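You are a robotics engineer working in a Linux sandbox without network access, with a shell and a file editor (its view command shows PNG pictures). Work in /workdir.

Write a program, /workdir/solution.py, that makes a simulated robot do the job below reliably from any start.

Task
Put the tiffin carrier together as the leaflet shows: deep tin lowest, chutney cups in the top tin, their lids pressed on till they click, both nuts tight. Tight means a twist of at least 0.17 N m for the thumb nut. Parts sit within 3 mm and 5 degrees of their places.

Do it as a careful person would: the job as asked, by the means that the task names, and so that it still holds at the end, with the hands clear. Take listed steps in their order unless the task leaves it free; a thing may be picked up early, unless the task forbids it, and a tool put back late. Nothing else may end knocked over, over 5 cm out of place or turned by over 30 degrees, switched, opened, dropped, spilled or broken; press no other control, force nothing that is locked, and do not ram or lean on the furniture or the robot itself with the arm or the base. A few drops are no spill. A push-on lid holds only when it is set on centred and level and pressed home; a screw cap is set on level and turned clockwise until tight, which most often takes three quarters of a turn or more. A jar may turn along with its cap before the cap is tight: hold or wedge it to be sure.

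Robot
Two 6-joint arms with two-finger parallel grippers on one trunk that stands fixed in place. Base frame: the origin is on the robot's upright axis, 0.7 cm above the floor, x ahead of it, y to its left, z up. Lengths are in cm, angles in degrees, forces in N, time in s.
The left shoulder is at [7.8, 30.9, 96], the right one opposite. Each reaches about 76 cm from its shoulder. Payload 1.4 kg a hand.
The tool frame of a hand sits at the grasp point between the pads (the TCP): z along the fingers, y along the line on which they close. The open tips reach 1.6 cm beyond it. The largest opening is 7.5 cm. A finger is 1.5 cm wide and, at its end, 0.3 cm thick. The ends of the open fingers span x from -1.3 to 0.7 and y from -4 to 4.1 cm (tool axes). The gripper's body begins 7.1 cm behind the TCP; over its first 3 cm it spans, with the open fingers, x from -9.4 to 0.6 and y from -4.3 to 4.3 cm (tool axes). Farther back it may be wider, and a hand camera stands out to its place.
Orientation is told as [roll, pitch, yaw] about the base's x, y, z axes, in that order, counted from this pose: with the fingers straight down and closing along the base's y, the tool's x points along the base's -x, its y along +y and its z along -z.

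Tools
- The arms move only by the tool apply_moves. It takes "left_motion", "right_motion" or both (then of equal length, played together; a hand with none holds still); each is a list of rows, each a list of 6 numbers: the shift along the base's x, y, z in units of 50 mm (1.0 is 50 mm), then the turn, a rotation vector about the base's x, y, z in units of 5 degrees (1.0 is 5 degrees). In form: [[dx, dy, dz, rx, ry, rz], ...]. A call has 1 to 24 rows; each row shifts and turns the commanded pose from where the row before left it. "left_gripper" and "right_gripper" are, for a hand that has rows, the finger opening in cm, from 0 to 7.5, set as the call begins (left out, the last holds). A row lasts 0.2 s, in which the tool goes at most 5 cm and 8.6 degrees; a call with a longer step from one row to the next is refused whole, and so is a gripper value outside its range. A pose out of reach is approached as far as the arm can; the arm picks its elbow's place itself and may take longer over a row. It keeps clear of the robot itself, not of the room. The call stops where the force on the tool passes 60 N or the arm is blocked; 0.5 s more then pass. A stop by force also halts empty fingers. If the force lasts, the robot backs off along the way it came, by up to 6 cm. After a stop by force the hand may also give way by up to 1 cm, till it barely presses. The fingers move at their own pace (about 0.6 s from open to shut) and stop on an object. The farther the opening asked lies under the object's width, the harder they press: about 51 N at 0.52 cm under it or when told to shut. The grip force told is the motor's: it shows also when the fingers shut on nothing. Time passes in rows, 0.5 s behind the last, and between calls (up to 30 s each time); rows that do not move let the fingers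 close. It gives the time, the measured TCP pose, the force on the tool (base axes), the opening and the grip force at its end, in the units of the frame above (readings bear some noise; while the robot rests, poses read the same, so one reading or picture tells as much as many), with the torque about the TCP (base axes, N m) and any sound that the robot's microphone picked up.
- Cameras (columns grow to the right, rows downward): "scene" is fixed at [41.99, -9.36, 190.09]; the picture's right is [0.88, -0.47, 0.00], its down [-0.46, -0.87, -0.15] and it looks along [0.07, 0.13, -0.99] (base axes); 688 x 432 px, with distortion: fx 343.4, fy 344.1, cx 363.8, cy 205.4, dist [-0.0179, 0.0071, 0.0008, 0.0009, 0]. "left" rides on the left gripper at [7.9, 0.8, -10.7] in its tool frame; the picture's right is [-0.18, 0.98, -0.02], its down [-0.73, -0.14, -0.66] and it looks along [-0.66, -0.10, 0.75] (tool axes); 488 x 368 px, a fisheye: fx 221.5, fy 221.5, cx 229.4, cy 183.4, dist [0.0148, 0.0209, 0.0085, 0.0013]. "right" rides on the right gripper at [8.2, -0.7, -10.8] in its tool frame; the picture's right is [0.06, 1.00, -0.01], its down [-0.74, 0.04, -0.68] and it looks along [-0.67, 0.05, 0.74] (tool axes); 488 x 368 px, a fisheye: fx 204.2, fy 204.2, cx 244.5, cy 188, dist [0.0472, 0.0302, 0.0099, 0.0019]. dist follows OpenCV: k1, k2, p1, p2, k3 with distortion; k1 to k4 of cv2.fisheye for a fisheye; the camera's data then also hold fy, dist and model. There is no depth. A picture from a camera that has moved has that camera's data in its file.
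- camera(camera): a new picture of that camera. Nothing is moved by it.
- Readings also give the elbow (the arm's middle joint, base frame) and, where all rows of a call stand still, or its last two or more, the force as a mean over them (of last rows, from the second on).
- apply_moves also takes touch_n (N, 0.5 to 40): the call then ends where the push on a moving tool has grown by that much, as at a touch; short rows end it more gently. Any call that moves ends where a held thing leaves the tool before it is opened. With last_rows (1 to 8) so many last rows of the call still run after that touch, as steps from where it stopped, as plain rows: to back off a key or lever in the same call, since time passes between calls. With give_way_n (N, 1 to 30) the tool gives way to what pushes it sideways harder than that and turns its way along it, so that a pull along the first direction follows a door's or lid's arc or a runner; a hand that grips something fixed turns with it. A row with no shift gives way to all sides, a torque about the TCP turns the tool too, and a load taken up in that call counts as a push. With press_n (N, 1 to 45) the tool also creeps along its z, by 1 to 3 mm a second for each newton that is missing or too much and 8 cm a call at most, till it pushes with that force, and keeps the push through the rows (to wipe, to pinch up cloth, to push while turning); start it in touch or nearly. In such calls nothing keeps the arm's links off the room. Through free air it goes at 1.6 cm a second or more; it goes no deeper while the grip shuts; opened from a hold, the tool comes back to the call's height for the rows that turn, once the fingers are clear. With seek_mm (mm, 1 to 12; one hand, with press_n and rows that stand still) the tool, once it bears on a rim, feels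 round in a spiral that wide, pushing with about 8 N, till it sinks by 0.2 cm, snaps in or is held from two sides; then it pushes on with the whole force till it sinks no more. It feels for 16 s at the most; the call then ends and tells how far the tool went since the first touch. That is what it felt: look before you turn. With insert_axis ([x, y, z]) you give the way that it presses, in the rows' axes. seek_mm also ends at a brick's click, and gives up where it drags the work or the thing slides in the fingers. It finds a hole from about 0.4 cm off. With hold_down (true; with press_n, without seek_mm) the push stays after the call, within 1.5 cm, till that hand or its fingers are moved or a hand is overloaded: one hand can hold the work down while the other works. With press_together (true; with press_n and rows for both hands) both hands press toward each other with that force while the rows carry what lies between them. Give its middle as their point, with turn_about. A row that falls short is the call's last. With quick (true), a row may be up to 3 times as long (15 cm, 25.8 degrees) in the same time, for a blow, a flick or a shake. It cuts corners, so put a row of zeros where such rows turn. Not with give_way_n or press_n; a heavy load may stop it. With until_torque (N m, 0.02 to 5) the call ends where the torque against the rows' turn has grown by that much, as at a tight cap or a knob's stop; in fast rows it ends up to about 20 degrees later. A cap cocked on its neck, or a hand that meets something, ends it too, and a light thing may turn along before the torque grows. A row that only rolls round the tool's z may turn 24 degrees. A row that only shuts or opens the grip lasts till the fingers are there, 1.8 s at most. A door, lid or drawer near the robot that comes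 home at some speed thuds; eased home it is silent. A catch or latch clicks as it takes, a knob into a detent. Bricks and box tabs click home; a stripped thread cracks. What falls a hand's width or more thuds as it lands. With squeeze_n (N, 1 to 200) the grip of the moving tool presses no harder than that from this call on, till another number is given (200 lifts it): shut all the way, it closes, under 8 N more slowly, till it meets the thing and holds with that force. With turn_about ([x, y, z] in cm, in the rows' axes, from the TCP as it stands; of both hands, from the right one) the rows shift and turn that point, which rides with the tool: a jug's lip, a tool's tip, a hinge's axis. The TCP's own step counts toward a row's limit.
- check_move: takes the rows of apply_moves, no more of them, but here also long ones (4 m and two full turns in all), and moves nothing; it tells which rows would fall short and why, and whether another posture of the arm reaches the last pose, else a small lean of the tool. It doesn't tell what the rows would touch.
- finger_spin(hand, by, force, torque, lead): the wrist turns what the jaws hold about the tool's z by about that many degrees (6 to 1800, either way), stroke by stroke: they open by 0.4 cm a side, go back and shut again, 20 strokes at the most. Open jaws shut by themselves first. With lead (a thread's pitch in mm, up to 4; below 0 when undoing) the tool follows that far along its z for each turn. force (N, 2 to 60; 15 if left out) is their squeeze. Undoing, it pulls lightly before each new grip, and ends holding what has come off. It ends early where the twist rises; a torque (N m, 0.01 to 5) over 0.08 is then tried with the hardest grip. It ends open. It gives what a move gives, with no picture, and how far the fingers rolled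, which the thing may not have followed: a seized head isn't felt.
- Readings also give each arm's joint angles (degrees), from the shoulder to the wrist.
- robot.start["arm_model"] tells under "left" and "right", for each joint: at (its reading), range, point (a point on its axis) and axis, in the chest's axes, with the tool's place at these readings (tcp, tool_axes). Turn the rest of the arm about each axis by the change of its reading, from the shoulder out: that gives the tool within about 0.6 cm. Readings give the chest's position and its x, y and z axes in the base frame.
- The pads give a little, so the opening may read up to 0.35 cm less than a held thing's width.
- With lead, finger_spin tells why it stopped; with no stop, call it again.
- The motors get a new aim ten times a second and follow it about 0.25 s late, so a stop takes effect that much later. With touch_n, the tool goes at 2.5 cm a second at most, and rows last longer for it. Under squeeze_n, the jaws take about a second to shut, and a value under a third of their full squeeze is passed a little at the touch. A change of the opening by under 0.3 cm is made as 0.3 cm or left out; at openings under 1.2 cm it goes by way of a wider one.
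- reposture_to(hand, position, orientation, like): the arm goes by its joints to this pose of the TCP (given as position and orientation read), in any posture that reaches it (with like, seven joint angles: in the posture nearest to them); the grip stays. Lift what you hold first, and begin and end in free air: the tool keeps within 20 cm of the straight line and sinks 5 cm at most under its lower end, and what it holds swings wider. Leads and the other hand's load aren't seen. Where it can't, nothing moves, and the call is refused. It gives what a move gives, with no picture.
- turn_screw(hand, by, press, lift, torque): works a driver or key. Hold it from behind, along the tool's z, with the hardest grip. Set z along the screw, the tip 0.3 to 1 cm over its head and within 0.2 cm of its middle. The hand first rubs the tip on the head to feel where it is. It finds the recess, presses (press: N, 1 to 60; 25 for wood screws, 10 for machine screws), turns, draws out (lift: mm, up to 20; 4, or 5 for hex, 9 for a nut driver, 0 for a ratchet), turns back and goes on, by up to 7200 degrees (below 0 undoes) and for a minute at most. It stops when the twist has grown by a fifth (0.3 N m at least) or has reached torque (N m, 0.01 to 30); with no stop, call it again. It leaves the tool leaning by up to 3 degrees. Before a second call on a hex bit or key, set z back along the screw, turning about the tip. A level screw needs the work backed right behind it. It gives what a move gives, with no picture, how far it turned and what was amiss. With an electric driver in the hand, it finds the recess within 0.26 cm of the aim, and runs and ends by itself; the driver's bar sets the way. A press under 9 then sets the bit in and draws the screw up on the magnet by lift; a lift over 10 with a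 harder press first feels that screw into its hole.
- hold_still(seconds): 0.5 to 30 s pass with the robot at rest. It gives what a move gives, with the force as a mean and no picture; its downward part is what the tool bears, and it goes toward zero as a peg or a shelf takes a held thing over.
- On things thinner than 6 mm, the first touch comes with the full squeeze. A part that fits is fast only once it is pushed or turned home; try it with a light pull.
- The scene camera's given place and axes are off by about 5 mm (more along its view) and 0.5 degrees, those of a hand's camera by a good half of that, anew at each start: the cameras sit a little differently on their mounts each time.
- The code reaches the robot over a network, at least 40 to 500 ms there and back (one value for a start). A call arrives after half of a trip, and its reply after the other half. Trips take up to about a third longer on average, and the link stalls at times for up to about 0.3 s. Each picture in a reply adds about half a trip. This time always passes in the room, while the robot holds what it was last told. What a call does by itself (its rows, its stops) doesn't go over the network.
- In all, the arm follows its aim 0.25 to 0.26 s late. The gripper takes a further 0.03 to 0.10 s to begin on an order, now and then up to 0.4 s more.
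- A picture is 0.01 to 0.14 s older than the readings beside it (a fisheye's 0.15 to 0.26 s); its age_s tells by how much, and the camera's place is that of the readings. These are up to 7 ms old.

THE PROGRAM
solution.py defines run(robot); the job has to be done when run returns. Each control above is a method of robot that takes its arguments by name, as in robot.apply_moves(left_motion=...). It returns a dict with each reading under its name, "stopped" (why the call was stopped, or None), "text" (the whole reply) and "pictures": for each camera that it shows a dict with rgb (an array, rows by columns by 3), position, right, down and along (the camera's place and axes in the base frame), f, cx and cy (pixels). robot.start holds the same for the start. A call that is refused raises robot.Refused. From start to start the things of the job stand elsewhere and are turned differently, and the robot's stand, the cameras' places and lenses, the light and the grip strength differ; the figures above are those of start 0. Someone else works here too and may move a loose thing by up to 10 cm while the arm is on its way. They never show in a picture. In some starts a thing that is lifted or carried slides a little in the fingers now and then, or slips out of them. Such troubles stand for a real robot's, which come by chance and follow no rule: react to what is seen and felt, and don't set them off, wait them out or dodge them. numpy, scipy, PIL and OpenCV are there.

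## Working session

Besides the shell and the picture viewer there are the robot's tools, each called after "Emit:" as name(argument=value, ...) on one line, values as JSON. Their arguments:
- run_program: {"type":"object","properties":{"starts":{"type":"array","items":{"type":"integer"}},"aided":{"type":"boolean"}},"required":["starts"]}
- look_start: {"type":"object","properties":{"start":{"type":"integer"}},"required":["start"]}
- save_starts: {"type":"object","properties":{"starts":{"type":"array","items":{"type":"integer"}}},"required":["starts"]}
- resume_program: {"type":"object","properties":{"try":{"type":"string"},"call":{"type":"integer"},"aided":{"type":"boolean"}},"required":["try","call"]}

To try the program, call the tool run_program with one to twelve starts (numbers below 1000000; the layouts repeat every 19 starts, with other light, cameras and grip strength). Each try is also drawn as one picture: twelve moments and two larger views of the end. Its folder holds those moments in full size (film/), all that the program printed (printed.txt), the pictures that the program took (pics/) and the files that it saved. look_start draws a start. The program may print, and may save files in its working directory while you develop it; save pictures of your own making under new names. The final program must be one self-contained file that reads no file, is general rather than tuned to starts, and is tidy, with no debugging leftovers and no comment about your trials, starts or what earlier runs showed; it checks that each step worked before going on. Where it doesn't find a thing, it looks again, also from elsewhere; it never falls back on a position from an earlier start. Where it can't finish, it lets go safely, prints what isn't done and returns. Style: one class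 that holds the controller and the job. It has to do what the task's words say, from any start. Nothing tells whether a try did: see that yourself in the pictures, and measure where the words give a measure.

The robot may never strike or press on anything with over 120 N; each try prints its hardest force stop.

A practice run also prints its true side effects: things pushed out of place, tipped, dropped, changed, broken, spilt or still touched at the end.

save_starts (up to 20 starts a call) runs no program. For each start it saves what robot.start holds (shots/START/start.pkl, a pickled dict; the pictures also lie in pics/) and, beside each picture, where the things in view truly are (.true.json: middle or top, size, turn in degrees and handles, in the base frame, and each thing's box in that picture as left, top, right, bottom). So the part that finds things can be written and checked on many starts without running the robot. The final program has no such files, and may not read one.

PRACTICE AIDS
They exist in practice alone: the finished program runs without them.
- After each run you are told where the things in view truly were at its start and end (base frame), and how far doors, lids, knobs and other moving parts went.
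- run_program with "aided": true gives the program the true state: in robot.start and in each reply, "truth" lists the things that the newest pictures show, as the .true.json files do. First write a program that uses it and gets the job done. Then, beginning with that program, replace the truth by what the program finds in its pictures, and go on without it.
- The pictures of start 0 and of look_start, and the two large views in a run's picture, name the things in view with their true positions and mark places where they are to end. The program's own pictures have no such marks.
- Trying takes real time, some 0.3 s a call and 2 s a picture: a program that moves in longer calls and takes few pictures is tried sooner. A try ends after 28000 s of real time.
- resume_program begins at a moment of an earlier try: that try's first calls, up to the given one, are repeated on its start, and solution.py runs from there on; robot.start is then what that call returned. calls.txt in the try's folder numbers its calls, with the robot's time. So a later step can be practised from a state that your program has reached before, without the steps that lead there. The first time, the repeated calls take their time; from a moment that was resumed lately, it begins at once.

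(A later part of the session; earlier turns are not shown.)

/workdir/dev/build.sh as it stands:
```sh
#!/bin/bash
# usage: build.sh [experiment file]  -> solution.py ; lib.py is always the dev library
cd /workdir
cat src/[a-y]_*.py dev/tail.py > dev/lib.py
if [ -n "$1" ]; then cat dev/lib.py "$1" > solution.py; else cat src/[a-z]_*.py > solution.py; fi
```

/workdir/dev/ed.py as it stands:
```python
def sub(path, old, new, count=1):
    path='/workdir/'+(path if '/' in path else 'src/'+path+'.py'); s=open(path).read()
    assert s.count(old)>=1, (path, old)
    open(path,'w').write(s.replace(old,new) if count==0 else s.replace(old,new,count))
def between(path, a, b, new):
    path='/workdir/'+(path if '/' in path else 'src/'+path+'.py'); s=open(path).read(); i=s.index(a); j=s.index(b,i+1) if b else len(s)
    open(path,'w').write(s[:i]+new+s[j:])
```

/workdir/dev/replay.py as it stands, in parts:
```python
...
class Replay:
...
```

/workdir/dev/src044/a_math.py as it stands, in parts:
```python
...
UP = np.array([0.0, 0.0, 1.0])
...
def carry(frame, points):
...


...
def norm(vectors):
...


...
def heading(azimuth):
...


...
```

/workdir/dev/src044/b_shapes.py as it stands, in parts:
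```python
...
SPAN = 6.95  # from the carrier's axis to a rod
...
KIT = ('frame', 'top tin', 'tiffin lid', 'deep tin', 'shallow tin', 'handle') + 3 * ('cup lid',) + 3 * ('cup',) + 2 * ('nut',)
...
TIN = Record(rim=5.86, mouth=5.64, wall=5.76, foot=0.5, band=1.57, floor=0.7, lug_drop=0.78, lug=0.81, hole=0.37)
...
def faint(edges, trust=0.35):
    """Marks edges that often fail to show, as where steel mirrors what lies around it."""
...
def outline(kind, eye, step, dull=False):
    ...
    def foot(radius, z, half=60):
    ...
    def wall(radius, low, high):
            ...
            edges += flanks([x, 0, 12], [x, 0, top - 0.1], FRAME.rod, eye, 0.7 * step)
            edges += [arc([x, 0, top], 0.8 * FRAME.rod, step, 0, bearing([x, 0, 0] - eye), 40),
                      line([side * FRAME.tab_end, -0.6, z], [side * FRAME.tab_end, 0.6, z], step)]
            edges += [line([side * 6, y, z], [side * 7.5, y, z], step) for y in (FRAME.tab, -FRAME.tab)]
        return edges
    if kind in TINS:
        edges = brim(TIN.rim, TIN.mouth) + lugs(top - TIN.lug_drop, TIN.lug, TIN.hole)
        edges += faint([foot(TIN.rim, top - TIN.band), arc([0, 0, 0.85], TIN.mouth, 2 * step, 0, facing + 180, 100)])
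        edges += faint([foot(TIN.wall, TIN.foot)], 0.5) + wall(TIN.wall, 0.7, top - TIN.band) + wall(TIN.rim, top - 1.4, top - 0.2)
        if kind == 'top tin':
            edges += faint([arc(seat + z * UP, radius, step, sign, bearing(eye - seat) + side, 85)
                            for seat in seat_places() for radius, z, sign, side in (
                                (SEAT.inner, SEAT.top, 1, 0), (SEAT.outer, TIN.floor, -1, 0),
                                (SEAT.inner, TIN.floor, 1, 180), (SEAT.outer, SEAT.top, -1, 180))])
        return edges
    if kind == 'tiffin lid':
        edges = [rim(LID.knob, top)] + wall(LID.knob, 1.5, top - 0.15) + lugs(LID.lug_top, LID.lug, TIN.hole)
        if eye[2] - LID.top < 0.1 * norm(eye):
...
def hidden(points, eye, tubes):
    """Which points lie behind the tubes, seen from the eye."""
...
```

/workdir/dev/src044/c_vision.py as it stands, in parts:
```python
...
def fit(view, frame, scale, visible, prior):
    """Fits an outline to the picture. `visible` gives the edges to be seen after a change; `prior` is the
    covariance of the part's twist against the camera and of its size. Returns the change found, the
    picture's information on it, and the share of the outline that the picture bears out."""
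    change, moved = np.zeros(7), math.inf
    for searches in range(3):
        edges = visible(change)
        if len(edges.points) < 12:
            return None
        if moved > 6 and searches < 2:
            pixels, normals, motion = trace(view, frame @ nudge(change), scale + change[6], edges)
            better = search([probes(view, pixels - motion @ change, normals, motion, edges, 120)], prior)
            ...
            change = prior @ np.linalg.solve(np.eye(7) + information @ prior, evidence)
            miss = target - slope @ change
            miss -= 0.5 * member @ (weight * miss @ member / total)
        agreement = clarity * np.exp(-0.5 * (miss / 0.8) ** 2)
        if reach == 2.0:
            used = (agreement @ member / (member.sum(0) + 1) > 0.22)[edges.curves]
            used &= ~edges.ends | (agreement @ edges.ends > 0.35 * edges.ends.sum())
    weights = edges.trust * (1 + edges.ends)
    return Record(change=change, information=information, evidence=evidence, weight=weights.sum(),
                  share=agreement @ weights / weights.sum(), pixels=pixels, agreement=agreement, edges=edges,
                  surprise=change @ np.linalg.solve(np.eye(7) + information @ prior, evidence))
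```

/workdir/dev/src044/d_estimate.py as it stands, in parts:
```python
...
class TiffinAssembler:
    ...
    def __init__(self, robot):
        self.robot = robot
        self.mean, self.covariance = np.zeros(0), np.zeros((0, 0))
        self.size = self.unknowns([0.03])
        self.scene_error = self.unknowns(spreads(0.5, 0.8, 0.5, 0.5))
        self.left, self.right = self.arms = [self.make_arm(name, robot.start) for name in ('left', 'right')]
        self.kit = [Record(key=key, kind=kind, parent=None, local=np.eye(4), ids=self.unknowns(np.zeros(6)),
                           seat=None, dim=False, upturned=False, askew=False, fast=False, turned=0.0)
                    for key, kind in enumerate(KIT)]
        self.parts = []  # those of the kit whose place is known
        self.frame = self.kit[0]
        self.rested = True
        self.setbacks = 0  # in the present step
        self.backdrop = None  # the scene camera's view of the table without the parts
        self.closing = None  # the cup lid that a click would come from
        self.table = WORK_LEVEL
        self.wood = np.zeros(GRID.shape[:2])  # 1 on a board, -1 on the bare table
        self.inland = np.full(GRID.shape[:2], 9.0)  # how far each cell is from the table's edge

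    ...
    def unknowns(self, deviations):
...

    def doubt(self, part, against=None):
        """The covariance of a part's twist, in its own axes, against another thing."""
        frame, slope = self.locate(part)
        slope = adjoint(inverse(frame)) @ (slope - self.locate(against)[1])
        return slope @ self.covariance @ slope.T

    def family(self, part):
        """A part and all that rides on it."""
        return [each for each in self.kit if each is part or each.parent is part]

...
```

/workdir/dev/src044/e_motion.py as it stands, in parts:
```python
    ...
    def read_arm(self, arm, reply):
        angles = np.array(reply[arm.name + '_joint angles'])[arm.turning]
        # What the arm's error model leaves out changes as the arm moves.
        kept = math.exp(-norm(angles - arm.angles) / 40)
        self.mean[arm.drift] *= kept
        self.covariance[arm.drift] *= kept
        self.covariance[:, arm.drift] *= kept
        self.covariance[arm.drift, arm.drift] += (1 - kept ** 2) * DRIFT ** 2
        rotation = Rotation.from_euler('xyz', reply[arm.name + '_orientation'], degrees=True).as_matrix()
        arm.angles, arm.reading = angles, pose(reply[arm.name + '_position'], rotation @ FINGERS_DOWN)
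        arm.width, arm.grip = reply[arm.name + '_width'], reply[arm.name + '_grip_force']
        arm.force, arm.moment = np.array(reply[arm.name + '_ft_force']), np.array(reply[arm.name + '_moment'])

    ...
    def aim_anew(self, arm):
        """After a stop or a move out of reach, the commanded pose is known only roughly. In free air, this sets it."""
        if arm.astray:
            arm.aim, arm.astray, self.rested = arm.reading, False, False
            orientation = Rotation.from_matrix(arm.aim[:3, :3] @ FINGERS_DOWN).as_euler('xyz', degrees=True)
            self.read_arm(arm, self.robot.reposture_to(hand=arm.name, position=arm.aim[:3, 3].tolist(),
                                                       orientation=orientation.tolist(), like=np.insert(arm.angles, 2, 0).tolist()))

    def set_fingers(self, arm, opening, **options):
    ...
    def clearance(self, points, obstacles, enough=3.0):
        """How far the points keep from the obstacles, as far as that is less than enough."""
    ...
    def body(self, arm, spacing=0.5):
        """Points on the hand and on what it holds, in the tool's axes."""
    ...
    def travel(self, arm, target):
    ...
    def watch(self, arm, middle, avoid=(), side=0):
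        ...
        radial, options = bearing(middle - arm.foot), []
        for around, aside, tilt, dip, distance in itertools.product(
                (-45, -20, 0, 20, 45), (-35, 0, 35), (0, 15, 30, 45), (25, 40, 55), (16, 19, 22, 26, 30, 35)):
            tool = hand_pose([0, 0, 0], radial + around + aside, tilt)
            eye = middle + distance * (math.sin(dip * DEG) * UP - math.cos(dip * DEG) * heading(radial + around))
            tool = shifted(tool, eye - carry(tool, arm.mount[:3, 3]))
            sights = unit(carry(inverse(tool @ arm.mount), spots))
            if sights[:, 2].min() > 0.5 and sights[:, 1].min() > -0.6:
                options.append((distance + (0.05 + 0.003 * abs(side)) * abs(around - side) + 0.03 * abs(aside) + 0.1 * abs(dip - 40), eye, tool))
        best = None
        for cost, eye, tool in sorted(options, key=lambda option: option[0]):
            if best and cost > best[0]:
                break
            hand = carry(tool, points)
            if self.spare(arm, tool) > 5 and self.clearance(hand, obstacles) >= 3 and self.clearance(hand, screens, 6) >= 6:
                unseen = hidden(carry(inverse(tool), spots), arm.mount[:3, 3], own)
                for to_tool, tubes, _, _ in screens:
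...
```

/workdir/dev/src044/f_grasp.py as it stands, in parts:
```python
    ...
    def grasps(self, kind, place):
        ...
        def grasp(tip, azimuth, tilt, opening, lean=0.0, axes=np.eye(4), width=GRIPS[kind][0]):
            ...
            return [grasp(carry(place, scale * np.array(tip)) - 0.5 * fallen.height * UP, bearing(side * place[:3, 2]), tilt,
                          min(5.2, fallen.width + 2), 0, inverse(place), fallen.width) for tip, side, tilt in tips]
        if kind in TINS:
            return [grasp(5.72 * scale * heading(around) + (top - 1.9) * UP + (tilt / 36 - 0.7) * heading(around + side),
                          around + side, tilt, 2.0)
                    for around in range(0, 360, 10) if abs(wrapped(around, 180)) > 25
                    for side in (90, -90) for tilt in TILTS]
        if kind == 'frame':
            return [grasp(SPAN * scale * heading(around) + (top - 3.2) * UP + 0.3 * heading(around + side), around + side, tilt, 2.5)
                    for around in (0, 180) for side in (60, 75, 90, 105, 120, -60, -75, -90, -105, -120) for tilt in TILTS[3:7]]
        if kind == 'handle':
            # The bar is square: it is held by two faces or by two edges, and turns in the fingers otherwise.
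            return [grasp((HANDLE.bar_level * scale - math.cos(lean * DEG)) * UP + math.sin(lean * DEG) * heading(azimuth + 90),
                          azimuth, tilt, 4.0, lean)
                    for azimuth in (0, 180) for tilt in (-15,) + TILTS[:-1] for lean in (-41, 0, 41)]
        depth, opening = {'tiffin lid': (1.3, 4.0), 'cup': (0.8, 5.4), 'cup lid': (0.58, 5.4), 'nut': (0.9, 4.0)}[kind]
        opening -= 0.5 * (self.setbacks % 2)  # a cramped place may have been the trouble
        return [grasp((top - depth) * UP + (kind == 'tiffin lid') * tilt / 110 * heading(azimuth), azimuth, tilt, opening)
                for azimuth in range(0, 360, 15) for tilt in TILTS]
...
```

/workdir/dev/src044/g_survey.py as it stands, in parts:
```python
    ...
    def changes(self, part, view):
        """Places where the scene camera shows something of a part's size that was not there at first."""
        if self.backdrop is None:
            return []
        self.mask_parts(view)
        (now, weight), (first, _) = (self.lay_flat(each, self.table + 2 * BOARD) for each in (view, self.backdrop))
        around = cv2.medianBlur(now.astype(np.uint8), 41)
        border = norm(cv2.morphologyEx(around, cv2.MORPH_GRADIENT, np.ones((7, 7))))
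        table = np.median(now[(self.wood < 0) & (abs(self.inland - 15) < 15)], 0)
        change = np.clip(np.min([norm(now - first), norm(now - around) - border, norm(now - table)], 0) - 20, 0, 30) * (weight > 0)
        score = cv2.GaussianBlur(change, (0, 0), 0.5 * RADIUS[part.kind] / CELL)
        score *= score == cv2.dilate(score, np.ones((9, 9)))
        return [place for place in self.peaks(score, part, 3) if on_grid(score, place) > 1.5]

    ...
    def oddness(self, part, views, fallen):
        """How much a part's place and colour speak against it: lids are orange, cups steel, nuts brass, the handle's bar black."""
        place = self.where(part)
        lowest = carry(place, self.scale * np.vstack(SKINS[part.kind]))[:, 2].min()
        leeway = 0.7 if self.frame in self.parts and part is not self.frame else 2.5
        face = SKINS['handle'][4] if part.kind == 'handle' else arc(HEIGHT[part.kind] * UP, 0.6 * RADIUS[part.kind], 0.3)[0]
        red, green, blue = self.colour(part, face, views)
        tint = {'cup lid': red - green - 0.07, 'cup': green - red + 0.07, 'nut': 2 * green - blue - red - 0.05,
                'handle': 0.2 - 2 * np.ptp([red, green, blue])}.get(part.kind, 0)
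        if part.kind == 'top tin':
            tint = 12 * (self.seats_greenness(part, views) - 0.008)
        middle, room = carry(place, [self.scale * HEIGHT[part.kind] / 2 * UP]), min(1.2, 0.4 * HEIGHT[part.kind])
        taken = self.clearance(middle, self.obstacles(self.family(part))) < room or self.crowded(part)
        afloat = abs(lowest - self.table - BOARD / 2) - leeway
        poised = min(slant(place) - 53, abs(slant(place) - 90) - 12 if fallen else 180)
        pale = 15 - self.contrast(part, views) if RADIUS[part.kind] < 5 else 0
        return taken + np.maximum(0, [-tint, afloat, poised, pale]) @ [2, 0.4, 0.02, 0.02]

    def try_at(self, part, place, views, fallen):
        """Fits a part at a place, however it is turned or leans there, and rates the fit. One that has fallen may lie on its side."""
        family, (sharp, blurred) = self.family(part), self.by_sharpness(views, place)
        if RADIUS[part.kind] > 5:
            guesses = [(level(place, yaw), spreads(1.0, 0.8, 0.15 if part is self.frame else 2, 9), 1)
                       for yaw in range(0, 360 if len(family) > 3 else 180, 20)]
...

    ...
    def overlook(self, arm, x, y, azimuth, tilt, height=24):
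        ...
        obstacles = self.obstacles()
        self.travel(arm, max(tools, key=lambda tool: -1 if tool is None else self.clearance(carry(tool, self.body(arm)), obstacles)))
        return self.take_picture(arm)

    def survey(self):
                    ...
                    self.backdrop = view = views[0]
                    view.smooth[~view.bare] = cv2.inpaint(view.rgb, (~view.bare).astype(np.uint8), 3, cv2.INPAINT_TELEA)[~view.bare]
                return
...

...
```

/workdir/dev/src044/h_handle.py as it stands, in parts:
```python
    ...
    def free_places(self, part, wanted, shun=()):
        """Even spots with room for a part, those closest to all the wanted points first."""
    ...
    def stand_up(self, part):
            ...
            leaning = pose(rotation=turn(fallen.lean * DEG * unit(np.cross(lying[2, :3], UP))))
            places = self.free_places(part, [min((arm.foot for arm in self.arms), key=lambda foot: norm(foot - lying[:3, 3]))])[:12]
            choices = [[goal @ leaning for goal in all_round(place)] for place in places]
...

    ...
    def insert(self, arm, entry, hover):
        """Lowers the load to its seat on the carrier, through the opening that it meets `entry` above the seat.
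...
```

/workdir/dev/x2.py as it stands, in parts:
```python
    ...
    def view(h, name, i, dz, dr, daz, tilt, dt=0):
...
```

```bash
cd /workdir/dev; cat > e.py <<'EOF'
from ed import *
between('d_estimate', "    def doubt(self, part, against=None):", "    def family(self, part):", "")
between('c_vision', "    return Record(change=change, information=information", "                  surprise=change",
 "    return Record(information=information, evidence=evidence, weight=weights.sum(), share=agreement @ weights / weights.sum(),\n")
sub('c_vision', """Returns the change found, the
    picture's information on it, and the share of the outline that the picture bears out.""", """Returns the picture's information
    on that change, the share of the outline that the picture bears out, and how unlikely the change is.""")
sub('d_estimate', """        self.kit = [Record(key=key, kind=kind, parent=None, local=np.eye(4), ids=self.unknowns(np.zeros(6)),
                           seat=None, dim=False, upturned=False, askew=False, fast=False, turned=0.0)
                    for key, kind in enumerate(KIT)]""", """        self.kit = [Record(kind=kind, parent=None, local=np.eye(4), ids=self.unknowns(np.zeros(6)),
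                           seat=None, dim=False, upturned=False, askew=False, fast=False, turned=0.0) for kind in KIT]""")
sub('e_motion', "        arm.width, arm.grip = reply[arm.name + '_width'], reply[arm.name + '_grip_force']", "        arm.width = reply[arm.name + '_width']")
sub('b_shapes', """        edges += faint([foot(TIN.wall, TIN.foot)], 0.5) + wall(TIN.wall, 0.7, top - TIN.band) + wall(TIN.rim, top - 1.4, top - 0.2)""",
"""        edges += faint([foot(TIN.wall, TIN.foot)], 0.5)
        edges += wall(TIN.wall, 0.7, top - TIN.band) + wall(TIN.rim, top - 1.4, top - 0.2)""")
sub('e_motion', """                                                       orientation=orientation.tolist(), like=np.insert(arm.angles, 2, 0).tolist()))""",
"""                                                       orientation=orientation.tolist(),
                                                       like=np.insert(arm.angles, 2, 0).tolist()))""")
sub('e_motion', """                options.append((distance + (0.05 + 0.003 * abs(side)) * abs(around - side) + 0.03 * abs(aside) + 0.1 * abs(dip - 40), eye, tool))""",
"""                cost = distance + (0.05 + 0.003 * abs(side)) * abs(around - side) + 0.03 * abs(aside) + 0.1 * abs(dip - 40)
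                options.append((cost, eye, tool))""")
sub('f_grasp', """            return [grasp(SPAN * scale * heading(around) + (top - 3.2) * UP + 0.3 * heading(around + side), around + side, tilt, 2.5)
""", """            return [grasp(SPAN * scale * heading(around) + (top - 3.2) * UP + 0.3 * heading(around + side),
                          around + side, tilt, 2.5)
""")
sub('g_survey', """        change = np.clip(np.min([norm(now - first), norm(now - around) - border, norm(now - table)], 0) - 20, 0, 30) * (weight > 0)""",
"""        change = np.min([norm(now - first), norm(now - around) - border, norm(now - table)], 0)
        change = np.clip(change - 20, 0, 30) * (weight > 0)""")
sub('g_survey', '''"""How much a part's place and colour speak against it: lids are orange, cups steel, nuts brass, the handle's bar black."""''',
'''"""How much a part's place and colour speak against it.
        Lids are orange, cups are steel, nuts are brass, and the handle's bar is black."""''')
sub('g_survey', '''"""Fits a part at a place, however it is turned or leans there, and rates the fit. One that has fallen may lie on its side."""''',
'''"""Fits a part at a place, however it is turned or leans there, and rates the fit.
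        One that has fallen may lie on its side."""''')
sub('g_survey', """        self.travel(arm, max(tools, key=lambda tool: -1 if tool is None else self.clearance(carry(tool, self.body(arm)), obstacles)))""",
"""        freest = max(tools, key=lambda tool: -1 if tool is None else self.clearance(carry(tool, self.body(arm)), obstacles))
        self.travel(arm, freest)""")
sub('g_survey', """                    view.smooth[~view.bare] = cv2.inpaint(view.rgb, (~view.bare).astype(np.uint8), 3, cv2.INPAINT_TELEA)[~view.bare]""",
"""                    hidden = ~view.bare
                    view.smooth[hidden] = cv2.inpaint(view.rgb, hidden.astype(np.uint8), 3, cv2.INPAINT_TELEA)[hidden]""")
sub('h_handle', """            places = self.free_places(part, [min((arm.foot for arm in self.arms), key=lambda foot: norm(foot - lying[:3, 3]))])[:12]""",
"""            nearest = min((arm.foot for arm in self.arms), key=lambda foot: norm(foot - lying[:3, 3]))
            places = self.free_places(part, [nearest])[:12]""")
EOF
python e.py; cd ..; bash dev/build.sh; python dev/lint.py; sed -n 212,245p src/g_survey.py; sed -n 196,212p src/h_handle.py; sed -n 250,278p src/e_motion.py; diff -r dev/src044 src | grep -c '^[<>]'
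```

```text
unused method __init__
2364 lines; over 120: 43 over 130: 0 max 130
["                print(f'Setback: {trouble}')", "        print('Not done: ' + ', '.join(name for name, _ in steps) if steps else 'The tiffin carrier is put together.')"]
        before, known = self.snapshot(), self.parts
        for aside, height in ((0, 24), (5, 22), (-5, 22)):
            self.clear_hands()
            views = [self.take_picture()]
            for arm in self.arms:
                side = -arm.mirror
                views += [self.overlook(arm, x + aside, side * (y + aside), side * azimuth, tilt, height)
                          for x, y, azimuth, tilt in OUTLOOKS]
                self.park(arm)
            self.restore(before)
            self.parts = list(known)
            for view in views[1:]:
                self.fit_fingers(view)
            for part in known:
                doubted = self.setbacks in (2, 4, 6) and part is not self.frame
                if part.parent is None and (doubted or not self.follow(part, views, SLID if part is self.frame else STIRRED[:2])):
                    self.forget(part)
            self.discover_all(views)
            for part in self.kit:
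                if part not in self.parts and part.seat is not None and self.frame in self.parts:
                    self.put(part, self.frame, part.seat, STIRRED[1])  # it is not on the table, so look on the carrier
                    self.parts.append(part)
            if len(self.parts) == len(self.kit):
                self.map_ground(views)
                if self.backdrop is None:
                    self.backdrop = view = views[0]
                    hidden = ~view.bare
                    view.smooth[hidden] = cv2.inpaint(view.rgb, hidden.astype(np.uint8), 3, cv2.INPAINT_TELEA)[hidden]
                return
        raise Trouble('not found: ' + ', '.join(part.kind for part in self.kit if part not in self.parts))

    def find_again(self, part, arm):
        """Looks for a part around the place where it was, and then everywhere."""
        place = self.where(part)[:3, 3]

    def stand_up(self, part):
        """Stands a part up if it lies on its side. It is let go still leaning a little, and drops onto its base.
        Where no hand can turn it that far, it is first laid down another way round."""
        for _ in range(6):
            lying, fallen = self.where(part), FALLEN.get(part.kind)
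            if slant(lying) < TOPPLED or not fallen:
                return
            leaning = pose(rotation=turn(fallen.lean * DEG * unit(np.cross(lying[2, :3], UP))))
            nearest = min((arm.foot for arm in self.arms), key=lambda foot: norm(foot - lying[:3, 3]))
            places = self.free_places(part, [nearest])[:12]
            choices = [[goal @ leaning for goal in all_round(place)] for place in places]
            if self.relocate(part, choices, 1) is None:
                stops = [stop @ pose(fallen.height * UP, lying[:3, :3]) for place in places[:3] for stop in all_round(place, 30)]
                self.relocate(part, [[stop for stop in stops if self.choose_grasp(part, stop, sum(choices[:3], []), 4)]], 1)
        raise Trouble(f'the {part.kind} cannot be stood up')

        screens = [obstacle(tool, hand_tubes(3, other.mount)) for tool in avoid]
        obstacles = self.surroundings(arm)
        self.set_fingers(arm, 7.5)
        points, own = self.body(arm, 1.2), hand_tubes(arm.width, arm.mount)[:-2]
        radial, options = bearing(middle - arm.foot), []
        for around, aside, tilt, dip, distance in itertools.product(
                (-45, -20, 0, 20, 45), (-35, 0, 35), (0, 15, 30, 45), (25, 40, 55), (16, 19, 22, 26, 30, 35)):
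            tool = hand_pose([0, 0, 0], radial + around + aside, tilt)
            eye = middle + distance * (math.sin(dip * DEG) * UP - math.cos(dip * DEG) * heading(radial + around))
            tool = shifted(tool, eye - carry(tool, arm.mount[:3, 3]))
            sights = unit(carry(inverse(tool @ arm.mount), spots))
            if sights[:, 2].min() > 0.5 and sights[:, 1].min() > -0.6:
                cost = distance + (0.05 + 0.003 * abs(side)) * abs(around - side) + 0.03 * abs(aside) + 0.1 * abs(dip - 40)
                options.append((cost, eye, tool))
        best = None
        for cost, eye, tool in sorted(options, key=lambda option: option[0]):
            if best and cost > best[0]:
                break
            hand = carry(tool, points)
            if self.spare(arm, tool) > 5 and self.clearance(hand, obstacles) >= 3 and self.clearance(hand, screens, 6) >= 6:
                unseen = hidden(carry(inverse(tool), spots), arm.mount[:3, 3], own)
                for to_tool, tubes, _, _ in screens:
                    unseen |= hidden(carry(to_tool, spots), carry(to_tool, eye), tubes)
                cost += 25 * unseen.mean()
                if (best is None or cost < best[0]) and self.find_path(arm, self.where(arm), tool):
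                    best = cost, tool
        if best:
            self.travel(arm, best[1])

50
```

```bash
cd /workdir; grep -n "class Record" -A10 src/*.py; cd dev; cat > e.py <<'EOF'
from ed import *
sub('g_survey', """                    hidden = ~view.bare
                    view.smooth[hidden] = cv2.inpaint(view.rgb, hidden.astype(np.uint8), 3, cv2.INPAINT_TELEA)[hidden]""",
"""                    covered = ~view.bare
                    view.smooth[covered] = cv2.inpaint(view.rgb, covered.astype(np.uint8), 3, cv2.INPAINT_TELEA)[covered]""")
EOF
python e.py; cd ..; bash dev/build.sh; grep -n "^def nearest\b\|^def freest\|^def covered\|^def cost" solution.py; python -m pyflakes solution.py 2>&1 | head; python -c "import solution"; tail -25 solution.py; ls dev/*.py | head -150 | tr '\n' ' '
```

```text
python3.13: No module named pyflakes
                    self.survey()
                step()
                return True
            except (Trouble, self.robot.Refused) as trouble:
                print(f'Setback: {trouble}')
        return False

    def assemble(self):
        steps = [('finding the parts', self.survey), ('placing the frame', self.place_frame)]
        steps += [(kind, partial(self.thread, kind)) for kind in TINS]
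        steps += [(f'cup {3 - index}', partial(self.put_cup, index)) for index in (2, 1, 0)]
        steps += [(f'lid of cup {3 - index}', partial(self.close_cup, index)) for index in (2, 1, 0)]
        steps += [(kind, partial(self.thread, kind)) for kind in ('tiffin lid', 'handle')]
        # A nut that is driven home alone levers the handle up, so the first one is only run down.
        steps += [('left nut', partial(self.fasten, self.left, FREE_TURNS)), ('right nut', partial(self.fasten, self.right))]
        steps += [(f'tightening the {arm.name} nut', partial(self.fasten, arm)) for arm in self.arms]
        steps += [('the last check', self.inspect)]
        while steps and self.attempt(steps[0][1]):
            steps.pop(0)
        self.attempt(self.empty_hands)
        print('Not done: ' + ', '.join(name for name, _ in steps) if steps else 'The tiffin carrier is put together.')


def run(robot):
    TiffinAssembler(robot).assemble()
dev/armpart.py dev/att.py dev/c2.py dev/case.py dev/cl.py dev/cp.py dev/e.py dev/ed.py dev/fit0.py dev/geo.py dev/ins.py dev/kin.py dev/lib.py dev/lint.py dev/lost.py dev/mk_surveys.py dev/mont.py dev/ol.py dev/pic.py dev/q.py dev/replay.py dev/show.py dev/sv.py dev/t1.py dev/t10.py dev/t100.py dev/t101.py dev/t102.py dev/t103.py dev/t11.py dev/t12.py dev/t13.py dev/t14.py dev/t15.py dev/t16.py dev/t17.py dev/t18.py dev/t19.py dev/t2.py dev/t20.py dev/t21.py dev/t22.py dev/t23.py dev/t24.py dev/t25.py dev/t26.py dev/t27.py dev/t28.py dev/t3.py dev/t30.py dev/t31.py dev/t32.py dev/t33.py dev/t34.py dev/t35.py dev/t36.py dev/t37.py dev/t38.py dev/t39.py dev/t4.py dev/t40.py dev/t41.py dev/t42.py dev/t43.py dev/t44.py dev/t45.py dev/t46.py dev/t47.py dev/t48.py dev/t49.py dev/t5.py dev/t50.py dev/t51.py dev/t52.py dev/t53.py dev/t54.py dev/t55.py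 dev/t56.py dev/t57.py dev/t58.py dev/t59.py dev/t6.py dev/t60.py dev/t61.py dev/t62.py dev/t63.py dev/t64.py dev/t65.py dev/t66.py dev/t67.py dev/t68.py dev/t69.py dev/t7.py dev/t70.py dev/t71.py dev/t72.py dev/t73.py dev/t74.py dev/t75.py dev/t76.py dev/t77.py dev/t78.py dev/t79.py dev/t8.py dev/t80.py dev/t81.py dev/t82.py dev/t83.py dev/t84.py dev/t85.py dev/t86.py dev/t87.py dev/t88.py dev/t89.py dev/t9.py dev/t90.py dev/t91.py dev/t92.py dev/t93.py dev/t94.py dev/t95.py dev/t96.py dev/t97.py dev/t98.py dev/t99.py dev/tail.py dev/tr.py dev/variants.py dev/vis0.py dev/x1.py dev/x10.py dev/x11.py dev/x12.py dev/x13.py dev/x14.py dev/x15.py dev/x16.py dev/x17.py dev/x18.py dev/x19.py dev/x2.py dev/x3.py dev/x4.py dev/x5.py dev/x6.py dev/x7.py dev/x8.py dev/x9.py dev/xb.py dev/xbase.py 
```

```bash
cd /workdir; grep -n "Record" src/a_math.py | head; sed -n 1,30p src/a_math.py
```

```text
11:from types import SimpleNamespace as Record
"""Put a tiffin carrier together with two arms.

One Gaussian estimate holds the arms' errors, the cameras' places and the pose of every part. Each
picture improves it by fitting the parts' outlines. Grasps and paths are planned on that estimate,
and every step is checked by eye or by feel before the next one begins.
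Lengths are in cm. Angles are in degrees, except in twists, which are in radians.
"""
import itertools
import math
from functools import partial
from types import SimpleNamespace as Record

import cv2
import numpy as np
from scipy.spatial.transform import Rotation

DEG = math.pi / 180
UP = np.array([0.0, 0.0, 1.0])
FINGERS_DOWN = np.diag([-1.0, 1.0, -1.0])


# ---------------------------------------------------------------- poses

def turn(vector):
    return cv2.Rodrigues(np.array(vector, float))[0]


def turn_vector(rotation):
    return Rotation.from_matrix(rotation).as_rotvec()
```

```bash
cd /workdir/dev; cat > e.py <<'EOF'
from ed import *
sub('d_estimate', """        self.kit = [Record(kind=kind, parent=None, local=np.eye(4), ids=self.unknowns(np.zeros(6)),
                           seat=None, dim=False, upturned=False, askew=False, fast=False, turned=0.0) for kind in KIT]""",
"""        self.kit = [Record(key=key, kind=kind, parent=None, local=np.eye(4), ids=self.unknowns(np.zeros(6)),
                           seat=None, dim=False, upturned=False, askew=False, fast=False, turned=0.0)
                    for key, kind in enumerate(KIT)]  # records compare by their fields, so the key keeps like parts apart""")
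EOF
python e.py; cd ..; bash dev/build.sh; python dev/lint.py; diff -r dev/src044 src; cat dev/replay.py | head -50
```

```text
unused method __init__
unused record field key 708
2365 lines; over 120: 45 over 130: 0 max 130
["                print(f'Setback: {trouble}')", "        print('Not done: ' + ', '.join(name for name, _ in steps) if steps else 'The tiffin carrier is put together.')"]
diff -r dev/src044/b_shapes.py src/b_shapes.py
126c126,127
<         edges += faint([foot(TIN.wall, TIN.foot)], 0.5) + wall(TIN.wall, 0.7, top - TIN.band) + wall(TIN.rim, top - 1.4, top - 0.2)
---
>         edges += faint([foot(TIN.wall, TIN.foot)], 0.5)
>         edges += wall(TIN.wall, 0.7, top - TIN.band) + wall(TIN.rim, top - 1.4, top - 0.2)
diff -r dev/src044/c_vision.py src/c_vision.py
137,138c137,138
<     covariance of the part's twist against the camera and of its size. Returns the change found, the
<     picture's information on it, and the share of the outline that the picture bears out."""
---
>     covariance of the part's twist against the camera and of its size. Returns the picture's information
>     on that change, the share of the outline that the picture bears out, and how unlikely the change is."""
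173,174c173
<     return Record(change=change, information=information, evidence=evidence, weight=weights.sum(),
<                   share=agreement @ weights / weights.sum(), pixels=pixels, agreement=agreement, edges=edges,
---
>     return Record(information=information, evidence=evidence, weight=weights.sum(), share=agreement @ weights / weights.sum(),
diff -r dev/src044/d_estimate.py src/d_estimate.py
61c61
<                     for key, kind in enumerate(KIT)]
---
>                     for key, kind in enumerate(KIT)]  # records compare by their fields, so the key keeps like parts apart
146,151d145
< 
<     def doubt(self, part, against=None):
<         """The covariance of a part's twist, in its own axes, against another thing."""
<         frame, slope = self.locate(part)
<         slope = adjoint(inverse(frame)) @ (slope - self.locate(against)[1])
<         return slope @ self.covariance @ slope.T
diff -r dev/src044/e_motion.py src/e_motion.py
13c13
<         arm.width, arm.grip = reply[arm.name + '_width'], reply[arm.name + '_grip_force']
---
>         arm.width = reply[arm.name + '_width']
57c57,58
<                                                        orientation=orientation.tolist(), like=np.insert(arm.angles, 2, 0).tolist()))
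---
>                                                        orientation=orientation.tolist(),
>                                                        like=np.insert(arm.angles, 2, 0).tolist()))
261c262,263
<                 options.append((distance + (0.05 + 0.003 * abs(side)) * abs(around - side) + 0.03 * abs(aside) + 0.1 * abs(dip - 40), eye, tool))
---
>                 cost = distance + (0.05 + 0.003 * abs(side)) * abs(around - side) + 0.03 * abs(aside) + 0.1 * abs(dip - 40)
>                 options.append((cost, eye, tool))
diff -r dev/src044/f_grasp.py src/f_grasp.py
24c24,25
<             return [grasp(SPAN * scale * heading(around) + (top - 3.2) * UP + 0.3 * heading(around + side), around + side, tilt, 2.5)
---
>             return [grasp(SPAN * scale * heading(around) + (top - 3.2) * UP + 0.3 * heading(around + side),
>                           around + side, tilt, 2.5)
diff -r dev/src044/g_survey.py src/g_survey.py
64c64,65
<         change = np.clip(np.min([norm(now - first), norm(now - around) - border, norm(now - table)], 0) - 20, 0, 30) * (weight > 0)
---
>         change = np.min([norm(now - first), norm(now - around) - border, norm(now - table)], 0)
>         change = np.clip(change - 20, 0, 30) * (weight > 0)
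124c125,126
<         """How much a part's place and colour speak against it: lids are orange, cups steel, nuts brass, the handle's bar black."""
---
>         """How much a part's place and colour speak against it.
>         Lids are orange, cups are steel, nuts are brass, and the handle's bar is black."""
142c144,145
<         """Fits a part at a place, however it is turned or leans there, and rates the fit. One that has fallen may lie on its side."""
---
>         """Fits a part at a place, however it is turned or leans there, and rates the fit.
>         One that has fallen may lie on its side."""
203c206,207
<         self.travel(arm, max(tools, key=lambda tool: -1 if tool is None else self.clearance(carry(tool, self.body(arm)), obstacles)))
---
>         freest = max(tools, key=lambda tool: -1 if tool is None else self.clearance(carry(tool, self.body(arm)), obstacles))
>         self.travel(arm, freest)
234c238,239
<                     view.smooth[~view.bare] = cv2.inpaint(view.rgb, (~view.bare).astype(np.uint8), 3, cv2.INPAINT_TELEA)[~view.bare]
---
>                     covered = ~view.bare
>                     view.smooth[covered] = cv2.inpaint(view.rgb, covered.astype(np.uint8), 3, cv2.INPAINT_TELEA)[covered]
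diff -r dev/src044/h_handle.py src/h_handle.py
205c205,206
<             places = self.free_places(part, [min((arm.foot for arm in self.arms), key=lambda foot: norm(foot - lying[:3, 3]))])[:12]
---
>             nearest = min((arm.foot for arm in self.arms), key=lambda foot: norm(foot - lying[:3, 3]))
>             places = self.free_places(part, [nearest])[:12]
"""replay.py RUN STAGE LASTCALL : replays with the run's own code and dumps every follow() as a case"""
import sys,re,glob,pickle,importlib,os,cv2,copy
sys.path.insert(0,'/workdir/dev/libs')
class Done(BaseException): pass
class Replay:
    Refused=ZeroDivisionError
    def __init__(s,run,at,last):
        s.all=pickle.load(open(f'/workdir/runs/{run}/log.pkl','rb')); s.log=s.all[:at+1]; s.last=min(last,len(s.all)-1)
        pics=sorted([f for f in glob.glob(f'/workdir/runs/{run}/pics/*.png') if '/000_' not in f[-16:]],key=lambda f:int(os.path.basename(f).split('_')[0]))
        s.pics=dict(zip([i for i,e in enumerate(s.all) if e[0]=='camera'],pics)); s.start=s.all[0][2]
        s.truth=([e[2]['truth'] for e in s.log if 'truth' in e[2]] or [None])[-1]
    def __getattr__(s,name):
        def call(**kw):
            i=len(s.log)
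            if i>s.last: raise Done
            e=s.all[i]; assert e[0]==name,(i,e[0],name); s.log.append(e); rep=copy.deepcopy(e[2])
            if name=='camera': rep['pictures'][kw['camera']]['rgb']=cv2.imread(s.pics[i])[...,::-1].copy()
            if 'truth' in rep: s.truth=rep['truth']
            return rep
        return call
def setup(run,first,last,L=None):
    L=L or importlib.import_module('lib'+run[:3])
    cps=[(int(a),b) for a,b in re.findall(r'\[(\d+)\] CHECKPOINT (\w+)',open(f'/workdir/runs/{run}/out.txt').read()) if int(a)<=first]
    if not cps: d=L.Dev(Replay(run,0,last))
    else:
        at,stage=cps[-1]
        d=L.Dev.__new__(L.Dev); vars(d).update(pickle.load(open(f'/workdir/runs/{run}/cp_{stage}.pkl','rb'))); d.robot=Replay(run,at,last); d.stage=stage
    d.save_overlays=False
    return L,d
if __name__=='__main__':
    run,first,last=sys.argv[1],int(sys.argv[2]),int(sys.argv[3])
    L,d=setup(run,first,last); old=L.Dev.follow; L.Dev.say=lambda *a:None
    def follow(self,part,views,slacks,*a):
        i=len(self.robot.log)-1
        if i>=first and len(views)<4 and (len(sys.argv)<5 or re.search(sys.argv[4],part.kind)):
            state={k:v for k,v in vars(self).items() if k not in('robot','pending','wood','inland')}
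            keep=[a.surfaces for a in self.arms]
            for a_ in self.arms: a_.surfaces={}
            vs=[(v.i,self.robot.pics[v.i],list(self.robot.log[v.i][2]['pictures'].values())[0],v.arm,getattr(v,'angles',0),getattr(v,'reading',0),v.depth.astype('float16')) for v in views]
            truth=[t for v in views for t in self.robot.log[v.i][2].get('truth',[])]
            pickle.dump((state,part,vs,slacks,truth),open(f'/workdir/cases/{run}_{i:04d}_{part.kind.replace(" ","")}.pkl','wb'))
            for a_,k in zip(self.arms,keep): a_.surfaces=k
        return old(self,part,views,slacks,*a)
    L.Dev.follow=follow
    try: d.assemble()
    except Done: pass
```

```bash
cd /workdir/dev; ls ../runs | grep ^039 | head -3; cat > t104.py <<'EOF'
import sys; sys.path.insert(0,'/workdir')
import solution, glob, os
from replay import Replay, Done
run=os.path.basename(sorted(glob.glob('/workdir/runs/039*/'))[0][:-1])
r=Replay(run,0,70)
try: solution.run(r)
except Done: print('replayed',len(r.log))
except AssertionError as e: print('diverged',e)
EOF
time OMP_NUM_THREADS=1 timeout 200 python t104.py
```

```text
039_start144
039_start145
039_start146
diverged (40, 'apply_moves', 'camera')
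real	0m25.756s
user	0m25.191s
sys	0m0.621s
```

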